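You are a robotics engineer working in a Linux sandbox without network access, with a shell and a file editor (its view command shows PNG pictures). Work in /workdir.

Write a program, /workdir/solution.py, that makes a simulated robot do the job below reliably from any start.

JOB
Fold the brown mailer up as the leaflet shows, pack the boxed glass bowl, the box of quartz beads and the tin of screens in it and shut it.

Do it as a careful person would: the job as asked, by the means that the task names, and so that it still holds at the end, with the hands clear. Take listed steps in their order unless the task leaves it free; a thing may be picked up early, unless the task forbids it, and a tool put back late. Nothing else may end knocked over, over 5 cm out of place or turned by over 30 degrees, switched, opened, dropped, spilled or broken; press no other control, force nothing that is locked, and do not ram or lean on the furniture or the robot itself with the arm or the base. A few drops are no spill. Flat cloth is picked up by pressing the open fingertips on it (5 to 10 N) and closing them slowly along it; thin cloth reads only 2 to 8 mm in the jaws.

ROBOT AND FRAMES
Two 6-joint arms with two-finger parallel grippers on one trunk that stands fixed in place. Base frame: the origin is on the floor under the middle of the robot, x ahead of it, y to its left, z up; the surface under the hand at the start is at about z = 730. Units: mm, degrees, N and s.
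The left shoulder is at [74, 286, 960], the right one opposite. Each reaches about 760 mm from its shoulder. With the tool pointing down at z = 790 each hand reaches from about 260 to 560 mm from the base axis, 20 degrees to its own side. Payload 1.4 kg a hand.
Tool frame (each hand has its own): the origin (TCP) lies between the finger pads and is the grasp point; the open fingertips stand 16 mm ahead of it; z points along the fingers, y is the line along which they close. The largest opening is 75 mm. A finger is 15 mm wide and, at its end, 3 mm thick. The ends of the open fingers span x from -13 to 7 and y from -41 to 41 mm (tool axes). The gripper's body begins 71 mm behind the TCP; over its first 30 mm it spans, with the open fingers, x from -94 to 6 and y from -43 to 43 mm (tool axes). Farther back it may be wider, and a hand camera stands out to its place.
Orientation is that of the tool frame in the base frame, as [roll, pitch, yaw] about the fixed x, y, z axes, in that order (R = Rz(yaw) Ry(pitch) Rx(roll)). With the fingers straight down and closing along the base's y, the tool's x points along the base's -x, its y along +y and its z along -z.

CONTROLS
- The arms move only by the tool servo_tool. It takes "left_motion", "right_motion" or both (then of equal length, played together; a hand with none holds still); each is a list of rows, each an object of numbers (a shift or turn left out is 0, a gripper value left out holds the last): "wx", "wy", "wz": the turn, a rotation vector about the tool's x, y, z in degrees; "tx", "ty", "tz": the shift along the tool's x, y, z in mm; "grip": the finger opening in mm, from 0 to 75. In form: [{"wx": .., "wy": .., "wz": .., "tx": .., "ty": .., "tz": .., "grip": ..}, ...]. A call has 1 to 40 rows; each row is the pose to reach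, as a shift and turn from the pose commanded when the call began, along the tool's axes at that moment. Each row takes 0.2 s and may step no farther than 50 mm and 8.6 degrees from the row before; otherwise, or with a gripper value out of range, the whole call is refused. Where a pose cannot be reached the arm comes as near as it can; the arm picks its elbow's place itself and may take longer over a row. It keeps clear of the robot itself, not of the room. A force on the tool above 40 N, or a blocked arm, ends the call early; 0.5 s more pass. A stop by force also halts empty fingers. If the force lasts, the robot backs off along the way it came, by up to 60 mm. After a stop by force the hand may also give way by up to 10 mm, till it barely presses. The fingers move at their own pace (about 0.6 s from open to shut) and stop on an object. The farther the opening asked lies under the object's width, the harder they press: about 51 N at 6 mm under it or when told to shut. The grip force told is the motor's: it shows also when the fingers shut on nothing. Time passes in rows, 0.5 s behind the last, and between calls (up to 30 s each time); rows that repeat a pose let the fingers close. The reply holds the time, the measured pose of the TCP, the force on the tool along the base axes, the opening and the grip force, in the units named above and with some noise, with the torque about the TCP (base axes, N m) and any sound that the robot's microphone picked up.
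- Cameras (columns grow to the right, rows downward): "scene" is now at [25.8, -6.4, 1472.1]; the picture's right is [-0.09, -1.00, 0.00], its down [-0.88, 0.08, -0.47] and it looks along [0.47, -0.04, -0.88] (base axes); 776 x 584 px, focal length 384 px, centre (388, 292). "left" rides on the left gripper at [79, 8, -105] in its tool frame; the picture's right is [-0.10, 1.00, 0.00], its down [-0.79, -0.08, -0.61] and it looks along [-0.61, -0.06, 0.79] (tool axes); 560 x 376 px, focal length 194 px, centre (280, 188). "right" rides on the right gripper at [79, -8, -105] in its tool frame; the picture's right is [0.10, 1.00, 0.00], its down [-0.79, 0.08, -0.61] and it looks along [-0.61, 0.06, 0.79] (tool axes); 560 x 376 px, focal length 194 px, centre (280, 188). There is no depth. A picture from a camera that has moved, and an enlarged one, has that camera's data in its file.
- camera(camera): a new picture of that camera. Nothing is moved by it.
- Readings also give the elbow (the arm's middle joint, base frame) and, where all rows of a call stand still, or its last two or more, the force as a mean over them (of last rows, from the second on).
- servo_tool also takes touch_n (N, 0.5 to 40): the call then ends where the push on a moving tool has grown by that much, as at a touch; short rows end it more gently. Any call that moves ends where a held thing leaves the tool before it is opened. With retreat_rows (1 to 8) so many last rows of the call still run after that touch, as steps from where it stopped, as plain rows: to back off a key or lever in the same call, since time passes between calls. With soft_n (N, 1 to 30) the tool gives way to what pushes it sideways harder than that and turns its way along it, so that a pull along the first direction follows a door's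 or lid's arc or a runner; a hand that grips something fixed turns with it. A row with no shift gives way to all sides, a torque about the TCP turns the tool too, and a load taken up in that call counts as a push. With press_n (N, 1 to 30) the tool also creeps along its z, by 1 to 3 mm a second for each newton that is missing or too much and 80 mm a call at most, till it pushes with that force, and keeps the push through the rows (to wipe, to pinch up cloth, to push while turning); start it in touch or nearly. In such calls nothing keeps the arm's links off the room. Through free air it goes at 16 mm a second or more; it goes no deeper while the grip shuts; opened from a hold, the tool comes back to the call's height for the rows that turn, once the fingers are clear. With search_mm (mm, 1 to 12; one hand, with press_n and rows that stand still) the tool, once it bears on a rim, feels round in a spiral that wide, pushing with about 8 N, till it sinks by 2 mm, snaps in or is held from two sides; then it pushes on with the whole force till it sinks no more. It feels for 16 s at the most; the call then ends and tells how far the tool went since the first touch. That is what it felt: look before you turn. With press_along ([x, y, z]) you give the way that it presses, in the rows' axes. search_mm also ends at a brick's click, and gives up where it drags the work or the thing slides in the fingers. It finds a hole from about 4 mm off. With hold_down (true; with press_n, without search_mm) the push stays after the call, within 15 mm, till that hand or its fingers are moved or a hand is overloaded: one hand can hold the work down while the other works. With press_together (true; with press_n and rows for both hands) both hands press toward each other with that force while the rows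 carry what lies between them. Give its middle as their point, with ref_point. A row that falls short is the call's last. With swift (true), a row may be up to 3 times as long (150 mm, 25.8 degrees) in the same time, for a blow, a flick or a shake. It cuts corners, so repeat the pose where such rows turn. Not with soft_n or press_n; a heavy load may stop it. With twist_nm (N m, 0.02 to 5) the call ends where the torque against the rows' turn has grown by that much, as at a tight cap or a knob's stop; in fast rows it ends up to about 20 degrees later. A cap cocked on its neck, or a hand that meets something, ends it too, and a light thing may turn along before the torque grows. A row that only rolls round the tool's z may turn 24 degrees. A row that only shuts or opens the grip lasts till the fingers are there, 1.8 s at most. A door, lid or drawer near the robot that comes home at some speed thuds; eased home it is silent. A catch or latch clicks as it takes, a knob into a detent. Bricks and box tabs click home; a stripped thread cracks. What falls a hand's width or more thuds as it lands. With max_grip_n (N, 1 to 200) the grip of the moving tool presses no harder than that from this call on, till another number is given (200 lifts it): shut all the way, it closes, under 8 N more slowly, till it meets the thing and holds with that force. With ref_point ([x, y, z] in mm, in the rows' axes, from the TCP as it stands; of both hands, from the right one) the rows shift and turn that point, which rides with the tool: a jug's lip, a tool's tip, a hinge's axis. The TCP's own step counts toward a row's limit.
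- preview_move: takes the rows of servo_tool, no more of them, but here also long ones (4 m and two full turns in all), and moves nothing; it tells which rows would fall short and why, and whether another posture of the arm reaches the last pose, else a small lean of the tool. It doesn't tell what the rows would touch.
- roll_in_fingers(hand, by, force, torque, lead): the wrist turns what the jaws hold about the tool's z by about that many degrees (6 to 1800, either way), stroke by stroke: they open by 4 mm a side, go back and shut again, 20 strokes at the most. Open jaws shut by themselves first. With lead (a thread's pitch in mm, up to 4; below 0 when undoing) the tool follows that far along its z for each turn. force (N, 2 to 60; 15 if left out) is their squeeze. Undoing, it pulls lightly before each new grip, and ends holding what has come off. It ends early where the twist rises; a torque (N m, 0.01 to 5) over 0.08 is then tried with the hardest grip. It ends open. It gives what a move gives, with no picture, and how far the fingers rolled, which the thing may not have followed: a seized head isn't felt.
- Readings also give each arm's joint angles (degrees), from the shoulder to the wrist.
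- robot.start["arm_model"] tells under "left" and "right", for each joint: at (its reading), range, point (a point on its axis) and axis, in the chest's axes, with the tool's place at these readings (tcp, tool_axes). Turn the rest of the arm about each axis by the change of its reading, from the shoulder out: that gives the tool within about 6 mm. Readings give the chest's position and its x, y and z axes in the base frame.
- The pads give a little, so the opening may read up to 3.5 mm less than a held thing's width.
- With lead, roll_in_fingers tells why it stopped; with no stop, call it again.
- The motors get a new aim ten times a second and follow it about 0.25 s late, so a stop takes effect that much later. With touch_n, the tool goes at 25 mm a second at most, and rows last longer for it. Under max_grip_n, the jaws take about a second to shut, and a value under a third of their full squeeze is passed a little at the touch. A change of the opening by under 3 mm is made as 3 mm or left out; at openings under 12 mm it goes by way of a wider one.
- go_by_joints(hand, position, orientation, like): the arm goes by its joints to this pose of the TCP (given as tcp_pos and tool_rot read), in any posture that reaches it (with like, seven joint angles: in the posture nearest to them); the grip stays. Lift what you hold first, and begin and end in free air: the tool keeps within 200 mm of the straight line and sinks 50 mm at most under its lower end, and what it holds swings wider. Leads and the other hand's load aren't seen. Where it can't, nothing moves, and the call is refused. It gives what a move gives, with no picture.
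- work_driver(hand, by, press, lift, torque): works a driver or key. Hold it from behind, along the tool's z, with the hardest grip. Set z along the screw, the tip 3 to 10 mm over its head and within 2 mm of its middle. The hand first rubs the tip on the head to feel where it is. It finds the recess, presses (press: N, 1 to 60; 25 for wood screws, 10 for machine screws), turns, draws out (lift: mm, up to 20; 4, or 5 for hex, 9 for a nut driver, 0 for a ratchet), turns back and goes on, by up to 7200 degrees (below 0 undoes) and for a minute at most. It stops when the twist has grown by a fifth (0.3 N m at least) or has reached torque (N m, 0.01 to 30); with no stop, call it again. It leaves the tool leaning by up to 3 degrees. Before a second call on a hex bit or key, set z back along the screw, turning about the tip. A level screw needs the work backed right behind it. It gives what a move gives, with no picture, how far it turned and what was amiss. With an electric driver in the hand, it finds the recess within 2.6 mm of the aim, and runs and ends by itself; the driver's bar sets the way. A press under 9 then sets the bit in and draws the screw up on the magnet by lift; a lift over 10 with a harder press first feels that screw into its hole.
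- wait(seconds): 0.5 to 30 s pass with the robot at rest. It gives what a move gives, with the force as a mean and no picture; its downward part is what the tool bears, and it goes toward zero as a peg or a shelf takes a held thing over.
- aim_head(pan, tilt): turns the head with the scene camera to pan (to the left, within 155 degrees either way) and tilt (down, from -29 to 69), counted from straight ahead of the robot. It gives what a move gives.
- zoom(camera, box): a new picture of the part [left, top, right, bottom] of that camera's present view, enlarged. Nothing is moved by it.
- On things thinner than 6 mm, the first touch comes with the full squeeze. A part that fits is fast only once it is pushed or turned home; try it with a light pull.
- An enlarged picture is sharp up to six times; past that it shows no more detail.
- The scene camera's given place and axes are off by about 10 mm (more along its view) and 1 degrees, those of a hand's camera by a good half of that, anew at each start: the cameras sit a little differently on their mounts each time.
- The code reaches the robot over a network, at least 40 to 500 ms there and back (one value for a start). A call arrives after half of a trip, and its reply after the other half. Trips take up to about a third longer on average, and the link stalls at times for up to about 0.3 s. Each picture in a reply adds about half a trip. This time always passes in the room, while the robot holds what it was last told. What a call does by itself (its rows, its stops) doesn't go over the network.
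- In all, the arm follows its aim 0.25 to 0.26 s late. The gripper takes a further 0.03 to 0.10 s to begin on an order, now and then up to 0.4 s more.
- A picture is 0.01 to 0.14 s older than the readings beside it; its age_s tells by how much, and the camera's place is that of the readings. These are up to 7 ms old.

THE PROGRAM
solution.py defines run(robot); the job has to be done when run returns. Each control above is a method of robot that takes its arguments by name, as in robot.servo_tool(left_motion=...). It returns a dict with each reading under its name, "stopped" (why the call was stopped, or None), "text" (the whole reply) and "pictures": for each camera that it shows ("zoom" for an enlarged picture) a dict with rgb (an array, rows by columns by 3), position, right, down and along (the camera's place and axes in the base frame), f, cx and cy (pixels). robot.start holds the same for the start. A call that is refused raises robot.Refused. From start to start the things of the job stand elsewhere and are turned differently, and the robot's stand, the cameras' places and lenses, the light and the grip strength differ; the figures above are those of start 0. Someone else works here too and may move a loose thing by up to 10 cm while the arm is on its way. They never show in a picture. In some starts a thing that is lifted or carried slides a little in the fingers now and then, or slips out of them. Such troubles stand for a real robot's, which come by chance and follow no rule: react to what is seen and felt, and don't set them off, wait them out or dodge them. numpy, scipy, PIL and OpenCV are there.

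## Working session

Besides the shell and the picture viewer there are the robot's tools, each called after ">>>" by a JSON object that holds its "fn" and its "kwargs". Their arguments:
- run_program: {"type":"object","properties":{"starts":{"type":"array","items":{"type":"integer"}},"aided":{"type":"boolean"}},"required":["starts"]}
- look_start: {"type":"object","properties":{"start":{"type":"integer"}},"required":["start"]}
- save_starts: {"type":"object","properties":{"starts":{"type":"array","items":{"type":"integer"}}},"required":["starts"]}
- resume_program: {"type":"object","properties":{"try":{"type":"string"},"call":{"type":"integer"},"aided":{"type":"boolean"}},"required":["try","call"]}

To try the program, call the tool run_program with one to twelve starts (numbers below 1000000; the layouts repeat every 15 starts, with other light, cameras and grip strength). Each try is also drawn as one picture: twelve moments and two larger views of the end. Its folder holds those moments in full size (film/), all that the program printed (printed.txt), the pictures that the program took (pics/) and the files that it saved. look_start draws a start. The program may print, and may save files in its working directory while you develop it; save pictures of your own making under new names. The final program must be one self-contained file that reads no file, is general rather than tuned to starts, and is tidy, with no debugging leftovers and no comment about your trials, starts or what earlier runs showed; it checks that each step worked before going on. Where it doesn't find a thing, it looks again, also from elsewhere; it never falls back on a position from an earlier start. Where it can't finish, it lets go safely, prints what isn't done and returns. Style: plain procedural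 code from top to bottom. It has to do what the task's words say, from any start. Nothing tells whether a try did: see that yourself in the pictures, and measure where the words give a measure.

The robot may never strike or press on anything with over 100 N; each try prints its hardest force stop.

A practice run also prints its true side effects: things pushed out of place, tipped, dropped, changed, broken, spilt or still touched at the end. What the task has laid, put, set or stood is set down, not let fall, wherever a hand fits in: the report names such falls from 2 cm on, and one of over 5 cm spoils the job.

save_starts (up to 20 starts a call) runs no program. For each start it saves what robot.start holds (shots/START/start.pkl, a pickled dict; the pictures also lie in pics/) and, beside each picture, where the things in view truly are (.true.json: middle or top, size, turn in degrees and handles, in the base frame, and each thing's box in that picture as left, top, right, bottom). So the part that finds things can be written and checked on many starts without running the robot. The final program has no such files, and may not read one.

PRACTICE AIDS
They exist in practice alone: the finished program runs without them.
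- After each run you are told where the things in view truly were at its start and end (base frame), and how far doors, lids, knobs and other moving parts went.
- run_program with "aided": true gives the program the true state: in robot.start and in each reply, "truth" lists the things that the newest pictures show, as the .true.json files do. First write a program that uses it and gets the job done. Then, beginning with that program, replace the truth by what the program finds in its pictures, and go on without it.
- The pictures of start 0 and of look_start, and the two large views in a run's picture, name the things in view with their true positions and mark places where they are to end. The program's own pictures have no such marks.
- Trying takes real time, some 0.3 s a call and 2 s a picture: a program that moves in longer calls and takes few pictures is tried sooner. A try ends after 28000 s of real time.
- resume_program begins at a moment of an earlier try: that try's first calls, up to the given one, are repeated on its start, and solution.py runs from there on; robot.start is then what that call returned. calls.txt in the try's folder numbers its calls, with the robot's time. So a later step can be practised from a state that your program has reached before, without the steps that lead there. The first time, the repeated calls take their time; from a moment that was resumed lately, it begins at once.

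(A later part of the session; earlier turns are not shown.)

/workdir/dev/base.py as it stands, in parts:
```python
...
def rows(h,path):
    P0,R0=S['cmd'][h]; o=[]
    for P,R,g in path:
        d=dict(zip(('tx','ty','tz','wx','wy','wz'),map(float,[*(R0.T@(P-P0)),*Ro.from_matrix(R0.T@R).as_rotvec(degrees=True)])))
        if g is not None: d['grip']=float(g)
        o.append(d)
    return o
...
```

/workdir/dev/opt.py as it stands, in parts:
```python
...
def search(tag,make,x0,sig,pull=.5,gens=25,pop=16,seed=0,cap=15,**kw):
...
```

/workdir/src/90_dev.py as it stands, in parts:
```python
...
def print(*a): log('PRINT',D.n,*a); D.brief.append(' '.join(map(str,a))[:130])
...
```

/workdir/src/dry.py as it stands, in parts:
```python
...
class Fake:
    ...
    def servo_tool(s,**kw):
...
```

```bash
cd /workdir && grep -n zoom runs/091_start49/calls.txt | tail -8 | tr '\n' ';'; echo; sed -n '385,425p' runs/091_start49/calls.txt | awk '{printf "%s %s %s | ",$1,$2,$4}'; echo; sed -n '293,320p' runs/090_start32/calls.txt | awk '{printf "%s %s %s | ",$1,$2,$4}'; ls runs/091_start49/pics | tail -12 | tr '\n' ' '
```

```text
245:245 615.6 s zoom;265:265 669.9 s zoom;285:285 723.8 s zoom;302:302 765.8 s zoom;319:319 806.1 s zoom;347:347 880.7 s zoom;367:367 928.9 s zoom;387:387 977.7 s zoom;
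385 976.7 servo_tool | 386 977.6 go_by_joints | 387 977.7 zoom | 
293 710.7 servo_tool | 294 712.0 servo_tool | 295 714.2 servo_tool | 296 719.5 servo_tool | 297 720.8 servo_tool | 298 723.7 servo_tool | 299 725.2 servo_tool | 300 727.4 servo_tool | 301 728.3 servo_tool | 302 730.0 servo_tool | 303 734.2 servo_tool | 304 736.7 servo_tool | 305 744.9 servo_tool | 306 752.0 servo_tool | 307 754.6 servo_tool | 308 756.3 servo_tool | 309 758.3 servo_tool | 310 759.8 servo_tool | 311 761.1 servo_tool | 312 764.5 servo_tool | 313 765.6 servo_tool | 314 769.4 servo_tool | 315 771.3 servo_tool | 316 773.2 servo_tool | 317 774.7 servo_tool | 318 779.9 servo_tool | 319 782.3 servo_tool | 320 782.5 zoom | 333_zoom.json 333_zoom.png 351_zoom.json 351_zoom.png 369_zoom.json 369_zoom.png 399_zoom.json 399_zoom.png 420_zoom.json 420_zoom.png 441_zoom.json 441_zoom.png 
```

```bash
cd /workdir && sed -n '319,348p' runs/091_start49/calls.txt | awk '{printf "%s %s %s | ",$1,$2,$4}'; ls -d runs/091*49*; head -3 runs/091_start49/calls.txt
```

```text
319 806.1 zoom | 320 809.7 servo_tool | 321 811.0 servo_tool | 322 813.0 servo_tool | 323 818.2 servo_tool | 324 819.5 servo_tool | 325 822.3 servo_tool | 326 824.0 servo_tool | 327 826.0 servo_tool | 328 826.9 servo_tool | 329 828.6 servo_tool | 330 832.8 servo_tool | 331 835.3 servo_tool | 332 843.4 servo_tool | 333 851.0 servo_tool | 334 853.5 servo_tool | 335 855.2 servo_tool | 336 857.1 servo_tool | 337 858.5 servo_tool | 338 859.8 servo_tool | 339 863.1 servo_tool | 340 864.2 servo_tool | 341 867.9 servo_tool | 342 869.8 servo_tool | 343 871.7 servo_tool | 344 873.0 servo_tool | 345 878.1 servo_tool | 346 880.6 servo_tool | 347 880.7 zoom | 348 885.1 servo_tool | runs/091_start49
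1 4.1 s servo_tool
2 5.0 s go_by_joints
3 8.1 s servo_tool
```

```bash
cd /workdir && mkdir -p dev/x && cat > dev/x/head.py <<'E'
import numpy as np
from scipy.spatial.transform import Rotation as Ro
np.set_printoptions(precision=1,suppress=True)
G={}
def show(tag,r,h='right'):
    t={t['name'][13:]:t.get('now') for t in r.get('truth',[])}
    if 'p0' not in G: G['p0']=np.array(r[h+'_tcp_pos'])
    G['r']=r
    heard=[l for l in r.get('text','').split('\n') if 'heard' in l]
    print(tag,[t.get(k) for k in (h+' outer wall',h+' wall top',h+' inner wall','front wall','back wall')],'d',np.array(r[h+'_tcp_pos'])-G['p0'],'F',np.array(r[h+'_ft_force']),'w',r[h+'_width'],r[h+'_gripper_force'],*heard,r.get('stopped') or '')
def mv(robot,tag,steps,h='right',**k):
    R=Ro.from_euler('xyz',G['r'][h+'_tool_rot'],degrees=True).as_matrix(); rows=[]
    for s in steps:
        d=R.T@np.array(s[:3],float); row=dict(tx=d[0],ty=d[1],tz=d[2],grip=s[3])
        if len(s)>4:
            w=R.T@np.array(s[4],float); row.update(wx=w[0],wy=w[1],wz=w[2])
        rows.append({a:float(b) for a,b in row.items()})
    show(tag,robot.servo_tool(**{h+'_motion':rows},**k),h)
E
cat dev/x/head.py > solution.py; cat >> solution.py <<'E'
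def run(robot):
    show('start',robot.start)
    mv(robot,'ease',[(0,0,0,0)]*5,max_grip_n=6)
    mv(robot,'push',[(0,0,-z,0) for z in (2,4,6,8,10,10)])
    for i in range(3): mv(robot,'more',[(0,0,-z,0) for z in (2,4,4)])
    mv(robot,'open',[(0,0,12,30)]*4,max_grip_n=200)
E
```

```text
(no output)
```

>>> {"fn": "resume_program", "kwargs": {"try": "091_start49", "call": 334, "aided": true}}

```text
start 49: the program ran to its end; ended at 862 s after 6 calls; force stops 0; side effects: spares mailer lid is still touched; spares mailer left dust is still touched; spares mailer right inner is still touched; picture: runs/092_start49/film.png
truly, at the start (base frame, mm): brown mailer middle [440.0, 262.0, 731.0], turned -30.0 degrees; boxed glass bowl middle [525.0, -84.0, 742.0], turned 131.0 degrees; brown mailer inside top [442.0, 265.0, 733.0], turned -30.0 degrees; box of quartz beads middle [339.0, 0.0, 739.0], turned 45.0 degrees; tin of screens middle [424.0, -84.0, 739.0], turned -62.0 degrees; brown mailer left front ear middle [288.0, 244.0, 731.0], turned to -0.0 degrees (shut 90.0, open 0.0); brown mailer left outer wall middle [327.0, 327.0, 731.0], turned to 0.0 degrees (shut 90.0, open 0.0); brown mailer left wall top middle [297.0, 345.0, 731.0], turned to 0.0 degrees (shut 90.0, open 0.0); brown mailer front wall middle [393.0, 182.0, 731.0], turned to 0.0 degrees (shut 90.0, open 0.0); brown mailer left inner wall middle [267.0, 362.0, 731.0], turned to 0.0 degrees (shut 90.0, open 0.0); brown mailer left back ear middle [380.0, 403.0, 731.0], turned to 0.0 degrees (shut 90.0, open 0.0); brown mailer back wall middle [486.0, 342.0, 731.0], turned to 0.0 degrees (shut 90.0, open 0.0); brown mailer right front ear middle [499.0, 121.0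, 731.0], turned to -0.0 degrees (shut 90.0, open 0.0); brown mailer right outer wall middle [552.0, 196.0, 731.0], turned to 0.0 degrees (shut 90.0, open 0.0); brown mailer left lid wing middle [438.0, 478.0, 731.0], turned to 0.0 degrees (shut 90.0, open 0.0); brown mailer right wall top middle [582.0, 179.0, 731.0], turned to 0.0 degrees (shut 90.0, open 0.0)
truly, at the end (base frame, mm): brown mailer middle [409.0, 117.0, 732.0], turned -86.0 degrees; boxed glass bowl middle [521.0, -264.0, 742.0], turned 179.0 degrees; brown mailer inside top [413.0, 118.0, 733.0], turned -86.0 degrees; box of quartz beads middle [399.0, -262.0, 739.0], turned -1.0 degrees; tin of screens middle [320.0, -291.0, 739.0], turned -156.0 degrees; brown mailer right front ear middle [379.0, 20.0, 763.0], turned to 89.5 degrees (shut 90.0, open 0.0); brown mailer right outer wall middle [415.0, 19.0, 763.0], turned to 89.0 degrees (shut 90.0, open 0.0); brown mailer right inner wall middle [415.0, 32.0, 767.0], turned to 95.0 degrees (shut 90.0, open 0.0); brown mailer left lid wing middle [458.0, 232.0, 855.0], turned to 1.1 degrees (shut 90.0, open 0.0); brown mailer right wall top middle [415.0, 22.0, 796.0], turned to 72.1 degrees (shut 90.0, open 0.0); brown mailer right back ear middle [449.0, 25.0, 762.0], turned to 89.5 degrees (shut 90.0, open 0.0); brown mailer front wall middle [345.0, 113.0, 763.0], turned to 86.4 degrees (shut 90.0, open 0.0); brown mailer lid middle [466.0, 122.0, 854.0], turned to 3.0 degrees (shut 90.0, open 0.0); brown mailer tuck flap middle [462.0, 121.0, 942.0], turned to -1.5 degrees (shut 90.0, open 0.0); brown mailer left back ear middle [436.0, 218.0, 762.0], turned to 82.0 degrees (shut 90.0, open 0.0); brown mailer right lid wing middle [474.0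, 11.0, 855.0], turned to -0.0 degrees (shut 90.0, open 0.0)
truly, parts that move: brown mailer left front ear turns from 90 (shut) to 0 (open) degrees: -0 at the start, -24.1 to 148 on the way, 85.7 at the end; brown mailer left outer wall turns from 90 (shut) to 0 (open) degrees: 0 at the start, 0 to 36 on the way, 15.8 at the end; brown mailer left wall top turns from 90 (shut) to 0 (open) degrees: 0 at the start, 0 to 0.4 on the way, 0.3 at the end; brown mailer front wall turns from 90 (shut) to 0 (open) degrees: 0 at the start, 0 to 145.1 on the way, 86.4 at the end; brown mailer left inner wall turns from 90 (shut) to 0 (open) degrees: 0 at the start, 0 to 0 on the way, -0 at the end; brown mailer left back ear turns from 90 (shut) to 0 (open) degrees: 0 at the start, 0 to 142 on the way, 82 at the end; brown mailer back wall turns from 90 (shut) to 0 (open) degrees: 0 at the start, 0 to 132.8 on the way, 90.5 at the end; brown mailer right front ear turns from 90 (shut) to 0 (open) degrees: -0 at the start, -24.1 to 153.1 on the way, 89.5 at the end
start [90.0, 68.2, 111.8, 86.4, None] d [0. 0. 0.] F [-0.4 -0.9 -0.8] w 8.5 34.0 
ease [90.0, 68.2, 111.8, 86.4, None] d [ 0.   0.  -0.1] F [-1.2 -1.6 -1.1] w 8.5 33.7 
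push [90.1, 68.3, 111.7, 86.4, None] d [-0.1 -0.8 -2.3] F [-2.2 -2.3 12.8] w 8.5 33.2 
more [90.1, 68.4, 111.6, 86.4, None] d [-0.1 -1.1 -3.1] F [-4.9 -4.2 18. ] w 8.5 34.0 
more [90.2, 68.9, 111.1, 86.4, None] d [-0.6 -1.2 -4.3] F [-1.3 -1.1 25.5] w 8.5 33.9 
more [90.3, 70.1, 109.9, 86.4, None] d [-1.2 -1.9 -6.7] F [-2.7 -1.2 29.3] w 8.7 34.0 
open [89.0, 72.1, 95.0, 86.4, None] d [  0.9  -0.1 -12.2] F [ 2.6  3.3 -1.7] w 29.7 0.4
```

```bash
cd /workdir; cat dev/x/head.py > solution.py; cat >> solution.py <<'E'
def run(robot):
    show('start',robot.start)
    sq=lambda: mv(robot,'  squeeze',[(0,0,0,0)]*5,max_grip_n=200)
    for n in (6,6,5,7,9,12,16,25,6):
        mv(robot,f'ease {n}',[(0,0,0,0)]*5,max_grip_n=n)
    sq()
    for w in (5,7,8,8.5,9,10):
        mv(robot,f'width {w}',[(0,0,0,w)]*4)
        sq()
E
```

```text
(no output)
```

>>> {"fn": "resume_program", "kwargs": {"try": "091_start49", "call": 334, "aided": true}}

```text
start 49: the program ran to its end; ended at 895 s after 22 calls; force stops 0; side effects: spares mailer lid is still touched; spares mailer left dust is still touched; spares mailer right side is still touched; spares mailer right inner is still touched; picture: runs/093_start49/film.png
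truly, at the start (base frame, mm): brown mailer middle [440.0, 262.0, 731.0], turned -30.0 degrees; boxed glass bowl middle [525.0, -84.0, 742.0], turned 131.0 degrees; brown mailer inside top [442.0, 265.0, 733.0], turned -30.0 degrees; box of quartz beads middle [339.0, 0.0, 739.0], turned 45.0 degrees; tin of screens middle [424.0, -84.0, 739.0], turned -62.0 degrees; brown mailer left front ear middle [288.0, 244.0, 731.0], turned to -0.0 degrees (shut 90.0, open 0.0); brown mailer left outer wall middle [327.0, 327.0, 731.0], turned to 0.0 degrees (shut 90.0, open 0.0); brown mailer left wall top middle [297.0, 345.0, 731.0], turned to 0.0 degrees (shut 90.0, open 0.0); brown mailer front wall middle [393.0, 182.0, 731.0], turned to 0.0 degrees (shut 90.0, open 0.0); brown mailer left inner wall middle [267.0, 362.0, 731.0], turned to 0.0 degrees (shut 90.0, open 0.0); brown mailer left back ear middle [380.0, 403.0, 731.0], turned to 0.0 degrees (shut 90.0, open 0.0); brown mailer back wall middle [486.0, 342.0, 731.0], turned to 0.0 degrees (shut 90.0, open 0.0); brown mailer right front ear middle [499.0, 121.0, 731.0], turned to -0.0 degrees (shut 90.0, open 0.0); brown mailer right outer wall middle [552.0, 196.0, 731.0], turned to 0.0 degrees (shut 90.0, open 0.0); brown mailer left lid wing middle [438.0, 478.0, 731.0], turned to 0.0 degrees (shut 90.0, open 0.0); brown mailer right wall top middle [582.0, 179.0, 731.0], turned to 0.0 degrees (shut 90.0, open 0.0)
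truly, at the end (base frame, mm): brown mailer middle [408.0, 117.0, 732.0], turned -86.0 degrees; boxed glass bowl middle [521.0, -264.0, 742.0], turned 179.0 degrees; brown mailer inside top [412.0, 117.0, 733.0], turned -86.0 degrees; brown mailer right front ear middle [379.0, 19.0, 764.0], turned to 89.6 degrees (shut 90.0, open 0.0); brown mailer left lid wing middle [458.0, 231.0, 855.0], turned to 0.6 degrees (shut 90.0, open 0.0); brown mailer right inner wall middle [415.0, 25.0, 766.0], turned to 106.2 degrees (shut 90.0, open 0.0); brown mailer right outer wall middle [415.0, 19.0, 763.0], turned to 90.0 degrees (shut 90.0, open 0.0); brown mailer right wall top middle [415.0, 22.0, 796.0], turned to 74.1 degrees (shut 90.0, open 0.0); brown mailer lid middle [467.0, 121.0, 854.0], turned to 4.9 degrees (shut 90.0, open 0.0); brown mailer front wall middle [345.0, 112.0, 763.0], turned to 86.3 degrees (shut 90.0, open 0.0); brown mailer tuck flap middle [463.0, 121.0, 942.0], turned to -1.5 degrees (shut 90.0, open 0.0); brown mailer right lid wing middle [476.0, 11.0, 855.0], turned to -0.0 degrees (shut 90.0, open 0.0); brown mailer left back ear middle [435.0, 218.0, 762.0], turned to 82.0 degrees (shut 90.0, open 0.0); brown mailer back wall middle [470.0, 121.0, 763.0], turned to 88.7 degrees (shut 90.0, open 0.0); brown mailer left front ear middle [364.0, 211.0, 764.0], turned to 85.7 degrees (shut 90.0, open 0.0); brown mailer left outer wall middle [398.0, 245.0, 740.0], turned to 15.5 degrees (shut 90.0, open 0.0)
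truly, parts that move: brown mailer left front ear turns from 90 (shut) to 0 (open) degrees: -0 at the start, -0 to 85.7 on the way, 85.7 at the end; brown mailer left outer wall turns from 90 (shut) to 0 (open) degrees: 0 at the start, 0 to 15.7 on the way, 15.5 at the end; brown mailer left wall top turns from 90 (shut) to 0 (open) degrees: 0 at the start, 0 to 0 on the way, 0 at the end; brown mailer front wall turns from 90 (shut) to 0 (open) degrees: 0 at the start, 0 to 86.4 on the way, 86.3 at the end; brown mailer left inner wall turns from 90 (shut) to 0 (open) degrees: 0 at the start, 0 to 0 on the way, 0 at the end; brown mailer left back ear turns from 90 (shut) to 0 (open) degrees: 0 at the start, 0 to 82 on the way, 82 at the end; brown mailer back wall turns from 90 (shut) to 0 (open) degrees: 0 at the start, 0 to 90.5 on the way, 88.7 at the end; brown mailer right front ear turns from 90 (shut) to 0 (open) degrees: -0 at the start, -0 to 89.6 on the way, 89.6 at the end
start [90.0, 68.2, 111.8, 86.4, 90.0] d [0. 0. 0.] F [-0.4 -0.9 -0.8] w 8.5 34.0 
ease 6 [90.0, 68.2, 111.8, 86.4, 90.0] d [ 0.   0.  -0.1] F [-1.2 -1.6 -1.1] w 8.5 33.7 
ease 6 [90.1, 68.2, 111.8, 86.4, 90.0] d [ 0.   0.  -0.1] F [-1.5 -0.8 -0.2] w 8.5 33.2 
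ease 5 [90.1, 68.2, 111.8, 86.4, 90.0] d [ 0.1 -0.1 -0.1] F [-1.4 -1.3 -0.7] w 8.5 34.0 
ease 7 [90.1, 68.2, 111.8, 86.4, 90.0] d [ 0.1 -0.1 -0.1] F [-0.6 -1.  -0.5] w 8.5 33.8 
ease 9 [90.1, 68.2, 111.8, 86.4, 90.0] d [ 0.1 -0.1 -0.1] F [-0.7 -1.2 -0.8] w 8.5 33.4 
ease 12 [90.1, 68.2, 111.8, 86.4, 90.0] d [ 0.1 -0.1 -0.1] F [-0.4 -1.1  0.2] w 8.5 33.8 
ease 16 [90.1, 68.2, 111.8, 86.4, 90.0] d [ 0.1 -0.1 -0.1] F [ 0.1 -0.7 -0.9] w 8.5 33.9 
ease 25 [90.1, 68.2, 111.8, 86.4, 90.1] d [ 0.1 -0.2 -0.1] F [-0.7 -0.5 -0.4] w 8.5 33.7 
ease 6 [90.1, 68.2, 111.8, 86.4, 90.1] d [ 0.1 -0.2 -0.1] F [-1.5 -1.  -0.6] w 8.5 33.3 
  squeeze [90.1, 68.2, 111.8, 86.4, 90.1] d [ 0.1 -0.2 -0.1] F [-0.9 -1.2 -1.4] w 8.5 33.1 
width 5 [90.1, 68.2, 111.8, 86.4, 90.1] d [ 0.1 -0.2 -0.1] F [-0.1 -1.   0. ] w 8.5 33.5 
  squeeze [90.1, 68.2, 111.8, 86.4, 90.1] d [ 0.1 -0.2 -0.1] F [ 0.2 -0.8 -0.8] w 8.5 33.2 
width 7 [90.1, 68.2, 111.8, 86.4, 90.1] d [ 0.1 -0.2 -0.1] F [-1.1 -1.   0.4] w 8.5 33.4 
  squeeze [90.1, 68.2, 111.8, 86.4, 90.1] d [ 0.1 -0.2 -0.1] F [-0.6 -0.4 -1.5] w 8.5 33.3 
width 8 [90.1, 68.2, 111.8, 86.4, 90.1] d [ 0.1 -0.2 -0.1] F [-0.1 -0.2 -1. ] w 8.5 33.6 
  squeeze [90.1, 68.2, 111.8, 86.4, 90.1] d [ 0.1 -0.2 -0.1] F [-1.1 -1.2 -0.8] w 8.5 33.7 
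width 8.5 [90.0, 68.3, 111.7, 86.3, 90.2] d [ 0.4 -0.3 -0.3] F [ 3.4  2.7 -0.4] w 8.7 19.2 
  squeeze [90.0, 68.3, 111.7, 86.3, 90.2] d [ 0.3 -0.4 -0.3] F [2.7 1.8 0.3] w 8.7 19.0 
width 9 [90.0, 69.2, 110.8, 86.3, 90.3] d [ 0.2 -1.   0.2] F [-0.4 -0.2 -0.2] w 9.2 6.7 
  squeeze [90.0, 69.1, 110.9, 86.3, 90.3] d [ 0.4 -1.3  0.2] F [2.8 4.4 1.3] w 8.5 60.1 
width 10 [90.0, 69.3, 108.5, 86.2, 90.5] d [ 0.6 -0.6  0.9] F [-4.1 -3.6 -0.4] w 10.3 4.1 
  squeeze [90.0, 74.1, 106.2, 86.3, 88.7] d [ 0.  -1.7  0.6] F [-0.9 -0.3 -0.2] w 8.5 60.1
```

```bash
cd /workdir && cat dev/x/head.py > solution.py; cat >> solution.py <<'E'
def run(robot):
    show('start',robot.start)
    w=robot.start['right_width']+.6
    mv(robot,f'width {w}',[(0,0,0,w)]*4)
    mv(robot,'push',[(0,0,-z,w) for z in (2,4,6,8,10,10)])
    for i in range(2): mv(robot,'more',[(0,0,-z,w) for z in (2,4,4)])
    mv(robot,'open',[(0,0,12,30)]*4,max_grip_n=200)
E
python3 - <<'E'
import re,glob
for f in sorted(glob.glob('/workdir/runs/090_*/log.txt')):
    L=[l for l in open(f) if 'seat_side_wall' in l or 'heard: click' in l]
    o=''
    for l in L:
        if 'heard' in l: o+=' CLICK'; continue
        m=re.search(r'seat_side_wall:(\d+) (\w).* w([\d.]+)(.*)',l); t=re.search(r'[RL]t=(\d+)',m[4])
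        k={'1533':'sq','1536':'ease','1537':'push'}.get(m[1])
        if k: o+=f" {m[2] if k=='sq' else ''}{k} {m[3]}"+(f'/{t[1]}' if t else '')
    print(f.split('/')[3][-2:],o)
E
```

```text
30  rsq 17.1/85 rsq 16.2/80 rsq 8.4/69 ease 9.0 push 9.3/78 CLICK lsq 16.5/80 lsq 8.4/69 ease 9.3 CLICK push 9.6/82
31  rsq 18.5/88 rsq 8.6/75 ease 9.2 CLICK push 9.4/80 lsq 8.4/70 ease 9.0 CLICK push 9.4/81
32  rsq 8.8/71 ease 8.8 push 8.8 CLICK lsq 8.4/74 ease 9.2 CLICK push 9.4/81
33  rsq 8.6/69 ease 9.1 CLICK push 9.6/81 lsq 8.6/74 ease 9.4 CLICK push 9.6/81
34  rsq 8.6/76 ease 9.2 CLICK push 9.6/81 lsq 8.4/71 ease 9.0 CLICK push 9.4/81
35  rsq 8.6/74 ease 9.2 CLICK push 9.6/80 lsq 8.2/71 ease 9.2 CLICK push 9.2/82
36  rsq 8.6/69 ease 9.1 push 9.1/74 CLICK lsq 15.0/76 lsq 8.5/70 ease 9.1 CLICK push 9.4/83
39  rsq 8.4/70 ease 9.0 CLICK push 9.5/80 lsq 8.4/69 ease 9.0 CLICK push 9.5/80
40  rsq 18.6/90 rsq 8.6/68 ease 9.0 CLICK push 9.3/80 lsq 15.0/76 lsq 8.6/73 ease 9.3 CLICK push 9.3/82
41  rsq 8.4/69 ease 9.0 CLICK push 9.4/80 lsq 8.6/74 ease 9.2 CLICK push 9.4/82
43  rsq 8.7/74 ease 9.4 push 9.4/79 CLICK lsq 8.6/72 ease 9.2 CLICK push 9.5/81
44  rsq 8.4/74 ease 9.1 CLICK push 9.4/80 lsq 8.4/69 ease 9.1 CLICK push 9.4/81
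```

>>> {"fn": "resume_program", "kwargs": {"try": "091_start49", "call": 334, "aided": true}}

```text
start 49: the program ran to its end; ended at 861 s after 5 calls; force stops 0; side effects: spares mailer lid is still touched; spares mailer left dust is still touched; picture: runs/094_start49/film.png
truly, at the start (base frame, mm): brown mailer middle [440.0, 262.0, 731.0], turned -30.0 degrees; boxed glass bowl middle [525.0, -84.0, 742.0], turned 131.0 degrees; brown mailer inside top [442.0, 265.0, 733.0], turned -30.0 degrees; box of quartz beads middle [339.0, 0.0, 739.0], turned 45.0 degrees; tin of screens middle [424.0, -84.0, 739.0], turned -62.0 degrees; brown mailer left front ear middle [288.0, 244.0, 731.0], turned to -0.0 degrees (shut 90.0, open 0.0); brown mailer left outer wall middle [327.0, 327.0, 731.0], turned to 0.0 degrees (shut 90.0, open 0.0); brown mailer left wall top middle [297.0, 345.0, 731.0], turned to 0.0 degrees (shut 90.0, open 0.0); brown mailer front wall middle [393.0, 182.0, 731.0], turned to 0.0 degrees (shut 90.0, open 0.0); brown mailer left inner wall middle [267.0, 362.0, 731.0], turned to 0.0 degrees (shut 90.0, open 0.0); brown mailer left back ear middle [380.0, 403.0, 731.0], turned to 0.0 degrees (shut 90.0, open 0.0); brown mailer back wall middle [486.0, 342.0, 731.0], turned to 0.0 degrees (shut 90.0, open 0.0); brown mailer right front ear middle [499.0, 121.0, 731.0], turned to -0.0 degrees (shut 90.0, open 0.0); brown mailer right outer wall middle [552.0, 196.0, 731.0], turned to 0.0 degrees (shut 90.0, open 0.0); brown mailer left lid wing middle [438.0, 478.0, 731.0], turned to 0.0 degrees (shut 90.0, open 0.0); brown mailer right wall top middle [582.0, 179.0, 731.0], turned to 0.0 degrees (shut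 90.0, open 0.0)
truly, at the end (base frame, mm): brown mailer middle [406.0, 116.0, 732.0], turned -86.0 degrees; boxed glass bowl middle [521.0, -264.0, 742.0], turned 179.0 degrees; brown mailer inside top [410.0, 117.0, 733.0], turned -86.0 degrees; brown mailer right front ear middle [378.0, 19.0, 763.0], turned to 89.6 degrees (shut 90.0, open 0.0); brown mailer right inner wall middle [413.0, 25.0, 765.0], turned to 104.3 degrees (shut 90.0, open 0.0); brown mailer right outer wall middle [414.0, 18.0, 763.0], turned to 89.7 degrees (shut 90.0, open 0.0); brown mailer left lid wing middle [458.0, 231.0, 855.0], turned to 0.8 degrees (shut 90.0, open 0.0); brown mailer right wall top middle [413.0, 22.0, 795.0], turned to 74.9 degrees (shut 90.0, open 0.0); brown mailer lid middle [466.0, 121.0, 854.0], turned to 4.5 degrees (shut 90.0, open 0.0); brown mailer front wall middle [343.0, 112.0, 763.0], turned to 86.3 degrees (shut 90.0, open 0.0); brown mailer tuck flap middle [462.0, 121.0, 942.0], turned to -1.4 degrees (shut 90.0, open 0.0); brown mailer left back ear middle [434.0, 218.0, 762.0], turned to 82.0 degrees (shut 90.0, open 0.0); brown mailer right lid wing middle [474.0, 11.0, 855.0], turned to -0.0 degrees (shut 90.0, open 0.0); brown mailer back wall middle [469.0, 121.0, 763.0], turned to 88.6 degrees (shut 90.0, open 0.0); brown mailer left front ear middle [363.0, 211.0, 763.0], turned to 85.7 degrees (shut 90.0, open 0.0); brown mailer left outer wall middle [397.0, 245.0, 740.0], turned to 15.7 degrees (shut 90.0, open 0.0)
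truly, parts that move: brown mailer left front ear turns from 90 (shut) to 0 (open) degrees: -0 at the start, -0 to 85.7 on the way, 85.7 at the end; brown mailer left outer wall turns from 90 (shut) to 0 (open) degrees: 0 at the start, 0 to 15.7 on the way, 15.7 at the end; brown mailer left wall top turns from 90 (shut) to 0 (open) degrees: 0 at the start, 0 to 0 on the way, 0 at the end; brown mailer front wall turns from 90 (shut) to 0 (open) degrees: 0 at the start, 0 to 86.4 on the way, 86.3 at the end; brown mailer left inner wall turns from 90 (shut) to 0 (open) degrees: 0 at the start, 0 to 0 on the way, 0 at the end; brown mailer left back ear turns from 90 (shut) to 0 (open) degrees: 0 at the start, 0 to 82 on the way, 82 at the end; brown mailer back wall turns from 90 (shut) to 0 (open) degrees: 0 at the start, 0 to 90 on the way, 88.6 at the end; brown mailer right front ear turns from 90 (shut) to 0 (open) degrees: -0 at the start, -0 to 89.8 on the way, 89.6 at the end
start [90.0, 68.2, 111.8, 86.4, 90.0] d [0. 0. 0.] F [-0.4 -0.9 -0.8] w 8.5 34.0 
width 9.1 [89.9, 73.3, 106.8, 86.3, 88.2] d [-1.  -1.6 -0.7] F [ 4.   4.6 -0.1] w 8.5 60.0 
push [90.0, 73.3, 106.9, 86.3, 88.3] d [-1.3 -2.2 -3.1] F [ 0.1  0.7 11. ] w 8.5 60.3 
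more [90.1, 73.3, 106.9, 86.3, 88.4] d [-1.  -2.6 -3.9] F [-1.8 -0.2 17. ] w 8.5 60.1 
more [90.2, 73.3, 106.9, 86.3, 88.5] d [-1.3 -2.7 -5.1] F [-1.3 -1.  23.1] w 8.5 60.7 
open [89.7, 74.8, 104.3, 86.3, 88.6] d [-0.7 -2.2 -7. ] F [ 2.7  2.7 -1. ] w 30.6 0.1
```

```bash
cd /workdir && cat dev/x/head.py > solution.py; cat >> solution.py <<'E'
def run(robot):
    show('start',robot.start)
    for i in range(4):
        mv(robot,'  re-squeeze',[(0,0,-2,26)]*2+[(0,0,0,0)]*6,max_grip_n=200)
        mv(robot,'ease',[(0,0,0,0)]*5,max_grip_n=6)
    for n in (7,9,12):
        mv(robot,'  re-squeeze',[(0,0,-2,26)]*2+[(0,0,0,0)]*6,max_grip_n=200)
        mv(robot,'  open',[(0,0,0,13)]*3)
        mv(robot,f'soft {n}',[(0,0,0,0)]*6,max_grip_n=n)
    mv(robot,'push',[(0,0,-z,0) for z in (2,4,6,8,10,10)])
    for i in range(2): mv(robot,'more',[(0,0,-z,0) for z in (2,4,4)])
    mv(robot,'open',[(0,0,12,30)]*4,max_grip_n=200)
E
```

```text
(no output)
```

>>> {"fn": "resume_program", "kwargs": {"try": "091_start49", "call": 334, "aided": true}}

```text
start 49: the program ran to its end; ended at 892 s after 21 calls; force stops 0; side effects: spares mailer lid is still touched; spares mailer left dust is still touched; picture: runs/095_start49/film.png
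truly, at the start (base frame, mm): brown mailer middle [440.0, 262.0, 731.0], turned -30.0 degrees; boxed glass bowl middle [525.0, -84.0, 742.0], turned 131.0 degrees; brown mailer inside top [442.0, 265.0, 733.0], turned -30.0 degrees; box of quartz beads middle [339.0, 0.0, 739.0], turned 45.0 degrees; tin of screens middle [424.0, -84.0, 739.0], turned -62.0 degrees; brown mailer left front ear middle [288.0, 244.0, 731.0], turned to -0.0 degrees (shut 90.0, open 0.0); brown mailer left outer wall middle [327.0, 327.0, 731.0], turned to 0.0 degrees (shut 90.0, open 0.0); brown mailer left wall top middle [297.0, 345.0, 731.0], turned to 0.0 degrees (shut 90.0, open 0.0); brown mailer front wall middle [393.0, 182.0, 731.0], turned to 0.0 degrees (shut 90.0, open 0.0); brown mailer left inner wall middle [267.0, 362.0, 731.0], turned to 0.0 degrees (shut 90.0, open 0.0); brown mailer left back ear middle [380.0, 403.0, 731.0], turned to 0.0 degrees (shut 90.0, open 0.0); brown mailer back wall middle [486.0, 342.0, 731.0], turned to 0.0 degrees (shut 90.0, open 0.0); brown mailer right front ear middle [499.0, 121.0, 731.0], turned to -0.0 degrees (shut 90.0, open 0.0); brown mailer right outer wall middle [552.0, 196.0, 731.0], turned to 0.0 degrees (shut 90.0, open 0.0); brown mailer left lid wing middle [438.0, 478.0, 731.0], turned to 0.0 degrees (shut 90.0, open 0.0); brown mailer right wall top middle [582.0, 179.0, 731.0], turned to 0.0 degrees (shut 90.0, open 0.0)
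truly, at the end (base frame, mm): brown mailer middle [405.0, 116.0, 732.0], turned -85.0 degrees; boxed glass bowl middle [521.0, -264.0, 742.0], turned 179.0 degrees; brown mailer inside top [409.0, 117.0, 733.0], turned -85.0 degrees; brown mailer right front ear middle [378.0, 19.0, 763.0], turned to 89.5 degrees (shut 90.0, open 0.0); brown mailer right inner wall middle [413.0, 25.0, 765.0], turned to 99.2 degrees (shut 90.0, open 0.0); brown mailer right outer wall middle [413.0, 18.0, 763.0], turned to 89.6 degrees (shut 90.0, open 0.0); brown mailer left lid wing middle [457.0, 231.0, 855.0], turned to 0.4 degrees (shut 90.0, open 0.0); brown mailer right wall top middle [413.0, 21.0, 795.0], turned to 80.1 degrees (shut 90.0, open 0.0); brown mailer lid middle [466.0, 121.0, 854.0], turned to 4.3 degrees (shut 90.0, open 0.0); brown mailer front wall middle [343.0, 111.0, 763.0], turned to 87.8 degrees (shut 90.0, open 0.0); brown mailer tuck flap middle [462.0, 121.0, 942.0], turned to -1.3 degrees (shut 90.0, open 0.0); brown mailer left back ear middle [432.0, 218.0, 762.0], turned to 81.8 degrees (shut 90.0, open 0.0); brown mailer right lid wing middle [474.0, 11.0, 855.0], turned to 0.1 degrees (shut 90.0, open 0.0); brown mailer back wall middle [467.0, 121.0, 763.0], turned to 88.4 degrees (shut 90.0, open 0.0); brown mailer left front ear middle [362.0, 210.0, 763.0], turned to 85.5 degrees (shut 90.0, open 0.0); brown mailer left outer wall middle [395.0, 245.0, 740.0], turned to 15.4 degrees (shut 90.0, open 0.0)
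truly, parts that move: brown mailer left front ear turns from 90 (shut) to 0 (open) degrees: -0 at the start, -0 to 85.7 on the way, 85.5 at the end; brown mailer left outer wall turns from 90 (shut) to 0 (open) degrees: 0 at the start, 0 to 15.7 on the way, 15.4 at the end; brown mailer left wall top turns from 90 (shut) to 0 (open) degrees: 0 at the start, 0 to 0 on the way, 0 at the end; brown mailer front wall turns from 90 (shut) to 0 (open) degrees: 0 at the start, 0 to 87.8 on the way, 87.8 at the end; brown mailer left inner wall turns from 90 (shut) to 0 (open) degrees: 0 at the start, 0 to 0 on the way, 0 at the end; brown mailer left back ear turns from 90 (shut) to 0 (open) degrees: 0 at the start, 0 to 82 on the way, 81.8 at the end; brown mailer back wall turns from 90 (shut) to 0 (open) degrees: 0 at the start, 0 to 90.4 on the way, 88.4 at the end; brown mailer right front ear turns from 90 (shut) to 0 (open) degrees: -0 at the start, -0 to 89.6 on the way, 89.5 at the end
start [90.0, 68.2, 111.8, 86.4, 90.0] d [0. 0. 0.] F [-0.4 -0.9 -0.8] w 8.5 34.0 
  re-squeeze [90.1, 68.0, 112.0, 86.2, 90.4] d [ 0.6 -0.2 -0.7] F [-0.6  0.1 -0.1] w 8.5 59.8 
ease [90.1, 68.1, 111.9, 86.2, 90.4] d [ 0.4 -0.2 -0.8] F [ 0.2 -0.3  0.3] w 9.2 9.8 
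  re-squeeze [90.0, 69.9, 110.2, 86.0, 87.7] d [ 0.1 -1.1 -0.1] F [-3.2 -4.   0.1] w 8.5 60.2 
ease [90.0, 70.0, 110.1, 86.0, 88.1] d [ 0.4 -1.6 -0.1] F [-0.2 -0.6 -0.9] w 9.2 9.8 
  re-squeeze [90.0, 68.9, 111.1, 86.0, 86.8] d [-0.4 -1.3 -0.3] F [2.9 2.7 0.5] w 8.5 59.9 
ease [90.0, 69.0, 111.0, 86.0, 86.9] d [-1.  -0.8 -0.3] F [1.5 2.3 0.6] w 9.2 10.2 
  re-squeeze [90.0, 68.7, 111.3, 85.9, 86.5] d [ 0.4 -1.9 -0.1] F [0.1 0.9 0.9] w 8.5 59.9 
ease [90.0, 68.8, 111.2, 85.9, 86.6] d [ 0.6 -2.1 -0.1] F [-0.8  0.7  0.7] w 9.2 10.0 
  re-squeeze [90.0, 69.0, 111.1, 85.9, 86.5] d [-0.4 -1.7  0.1] F [-1.2 -1.1 -0.4] w 8.5 60.5 
  open [89.5, 71.1, 103.1, 85.9, 88.4] d [ 0.  -0.3  0.5] F [-2.9 -3.9 -0.5] w 12.7 5.9 
soft 7 [89.5, 71.1, 103.2, 85.9, 88.4] d [ 0.  -0.4  0.5] F [-3.5 -3.1 -0.7] w 12.7 5.2 
  re-squeeze [90.0, 68.8, 111.2, 85.9, 86.8] d [-0.4 -1.4 -0.4] F [-1.2 -1.   0.5] w 8.5 59.5 
  open [89.7, 69.7, 106.0, 85.8, 87.7] d [-0.7 -0.1 -0.3] F [-3.6 -2.7 -1.5] w 11.5 6.1 
soft 9 [89.7, 69.7, 106.1, 85.8, 87.9] d [-0.7 -0.1 -0.3] F [-2.  -3.3 -0.4] w 11.5 5.5 
  re-squeeze [90.0, 68.2, 111.9, 85.8, 86.5] d [-0.4 -2.3  0. ] F [-1.3 -0.9 -0.3] w 8.5 60.2 
  open [89.9, 69.8, 105.5, 85.8, 87.5] d [ 0.4 -1.5  0.5] F [-2.6 -2.5  0. ] w 11.7 7.0 
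soft 12 [90.0, 69.0, 111.0, 85.8, 87.6] d [-1.  -1.6  0.3] F [1.2 0.3 0.3] w 9.2 8.7 
push [89.8, 77.1, 103.1, 85.8, 87.7] d [-1.4 -2.5 -2.9] F [-1.   0.1 11. ] w 9.2 9.9 
more [90.0, 80.3, 100.0, 87.6, 88.2] d [-1.2 -2.1 -6. ] F [-0.9 -0.7 12.4] w 9.2 10.6 heard: click, click 
more [90.0, 80.3, 100.0, 87.8, 88.3] d [ -0.2  -2.2 -10.4] F [-4.6 -5.2 11.9] w 9.4 10.5 
open [89.6, 80.1, 99.2, 87.8, 88.4] d [ 0.  -1.4 -7.3] F [ 0.  -0.1 -3.1] w 30.4 0.1
```

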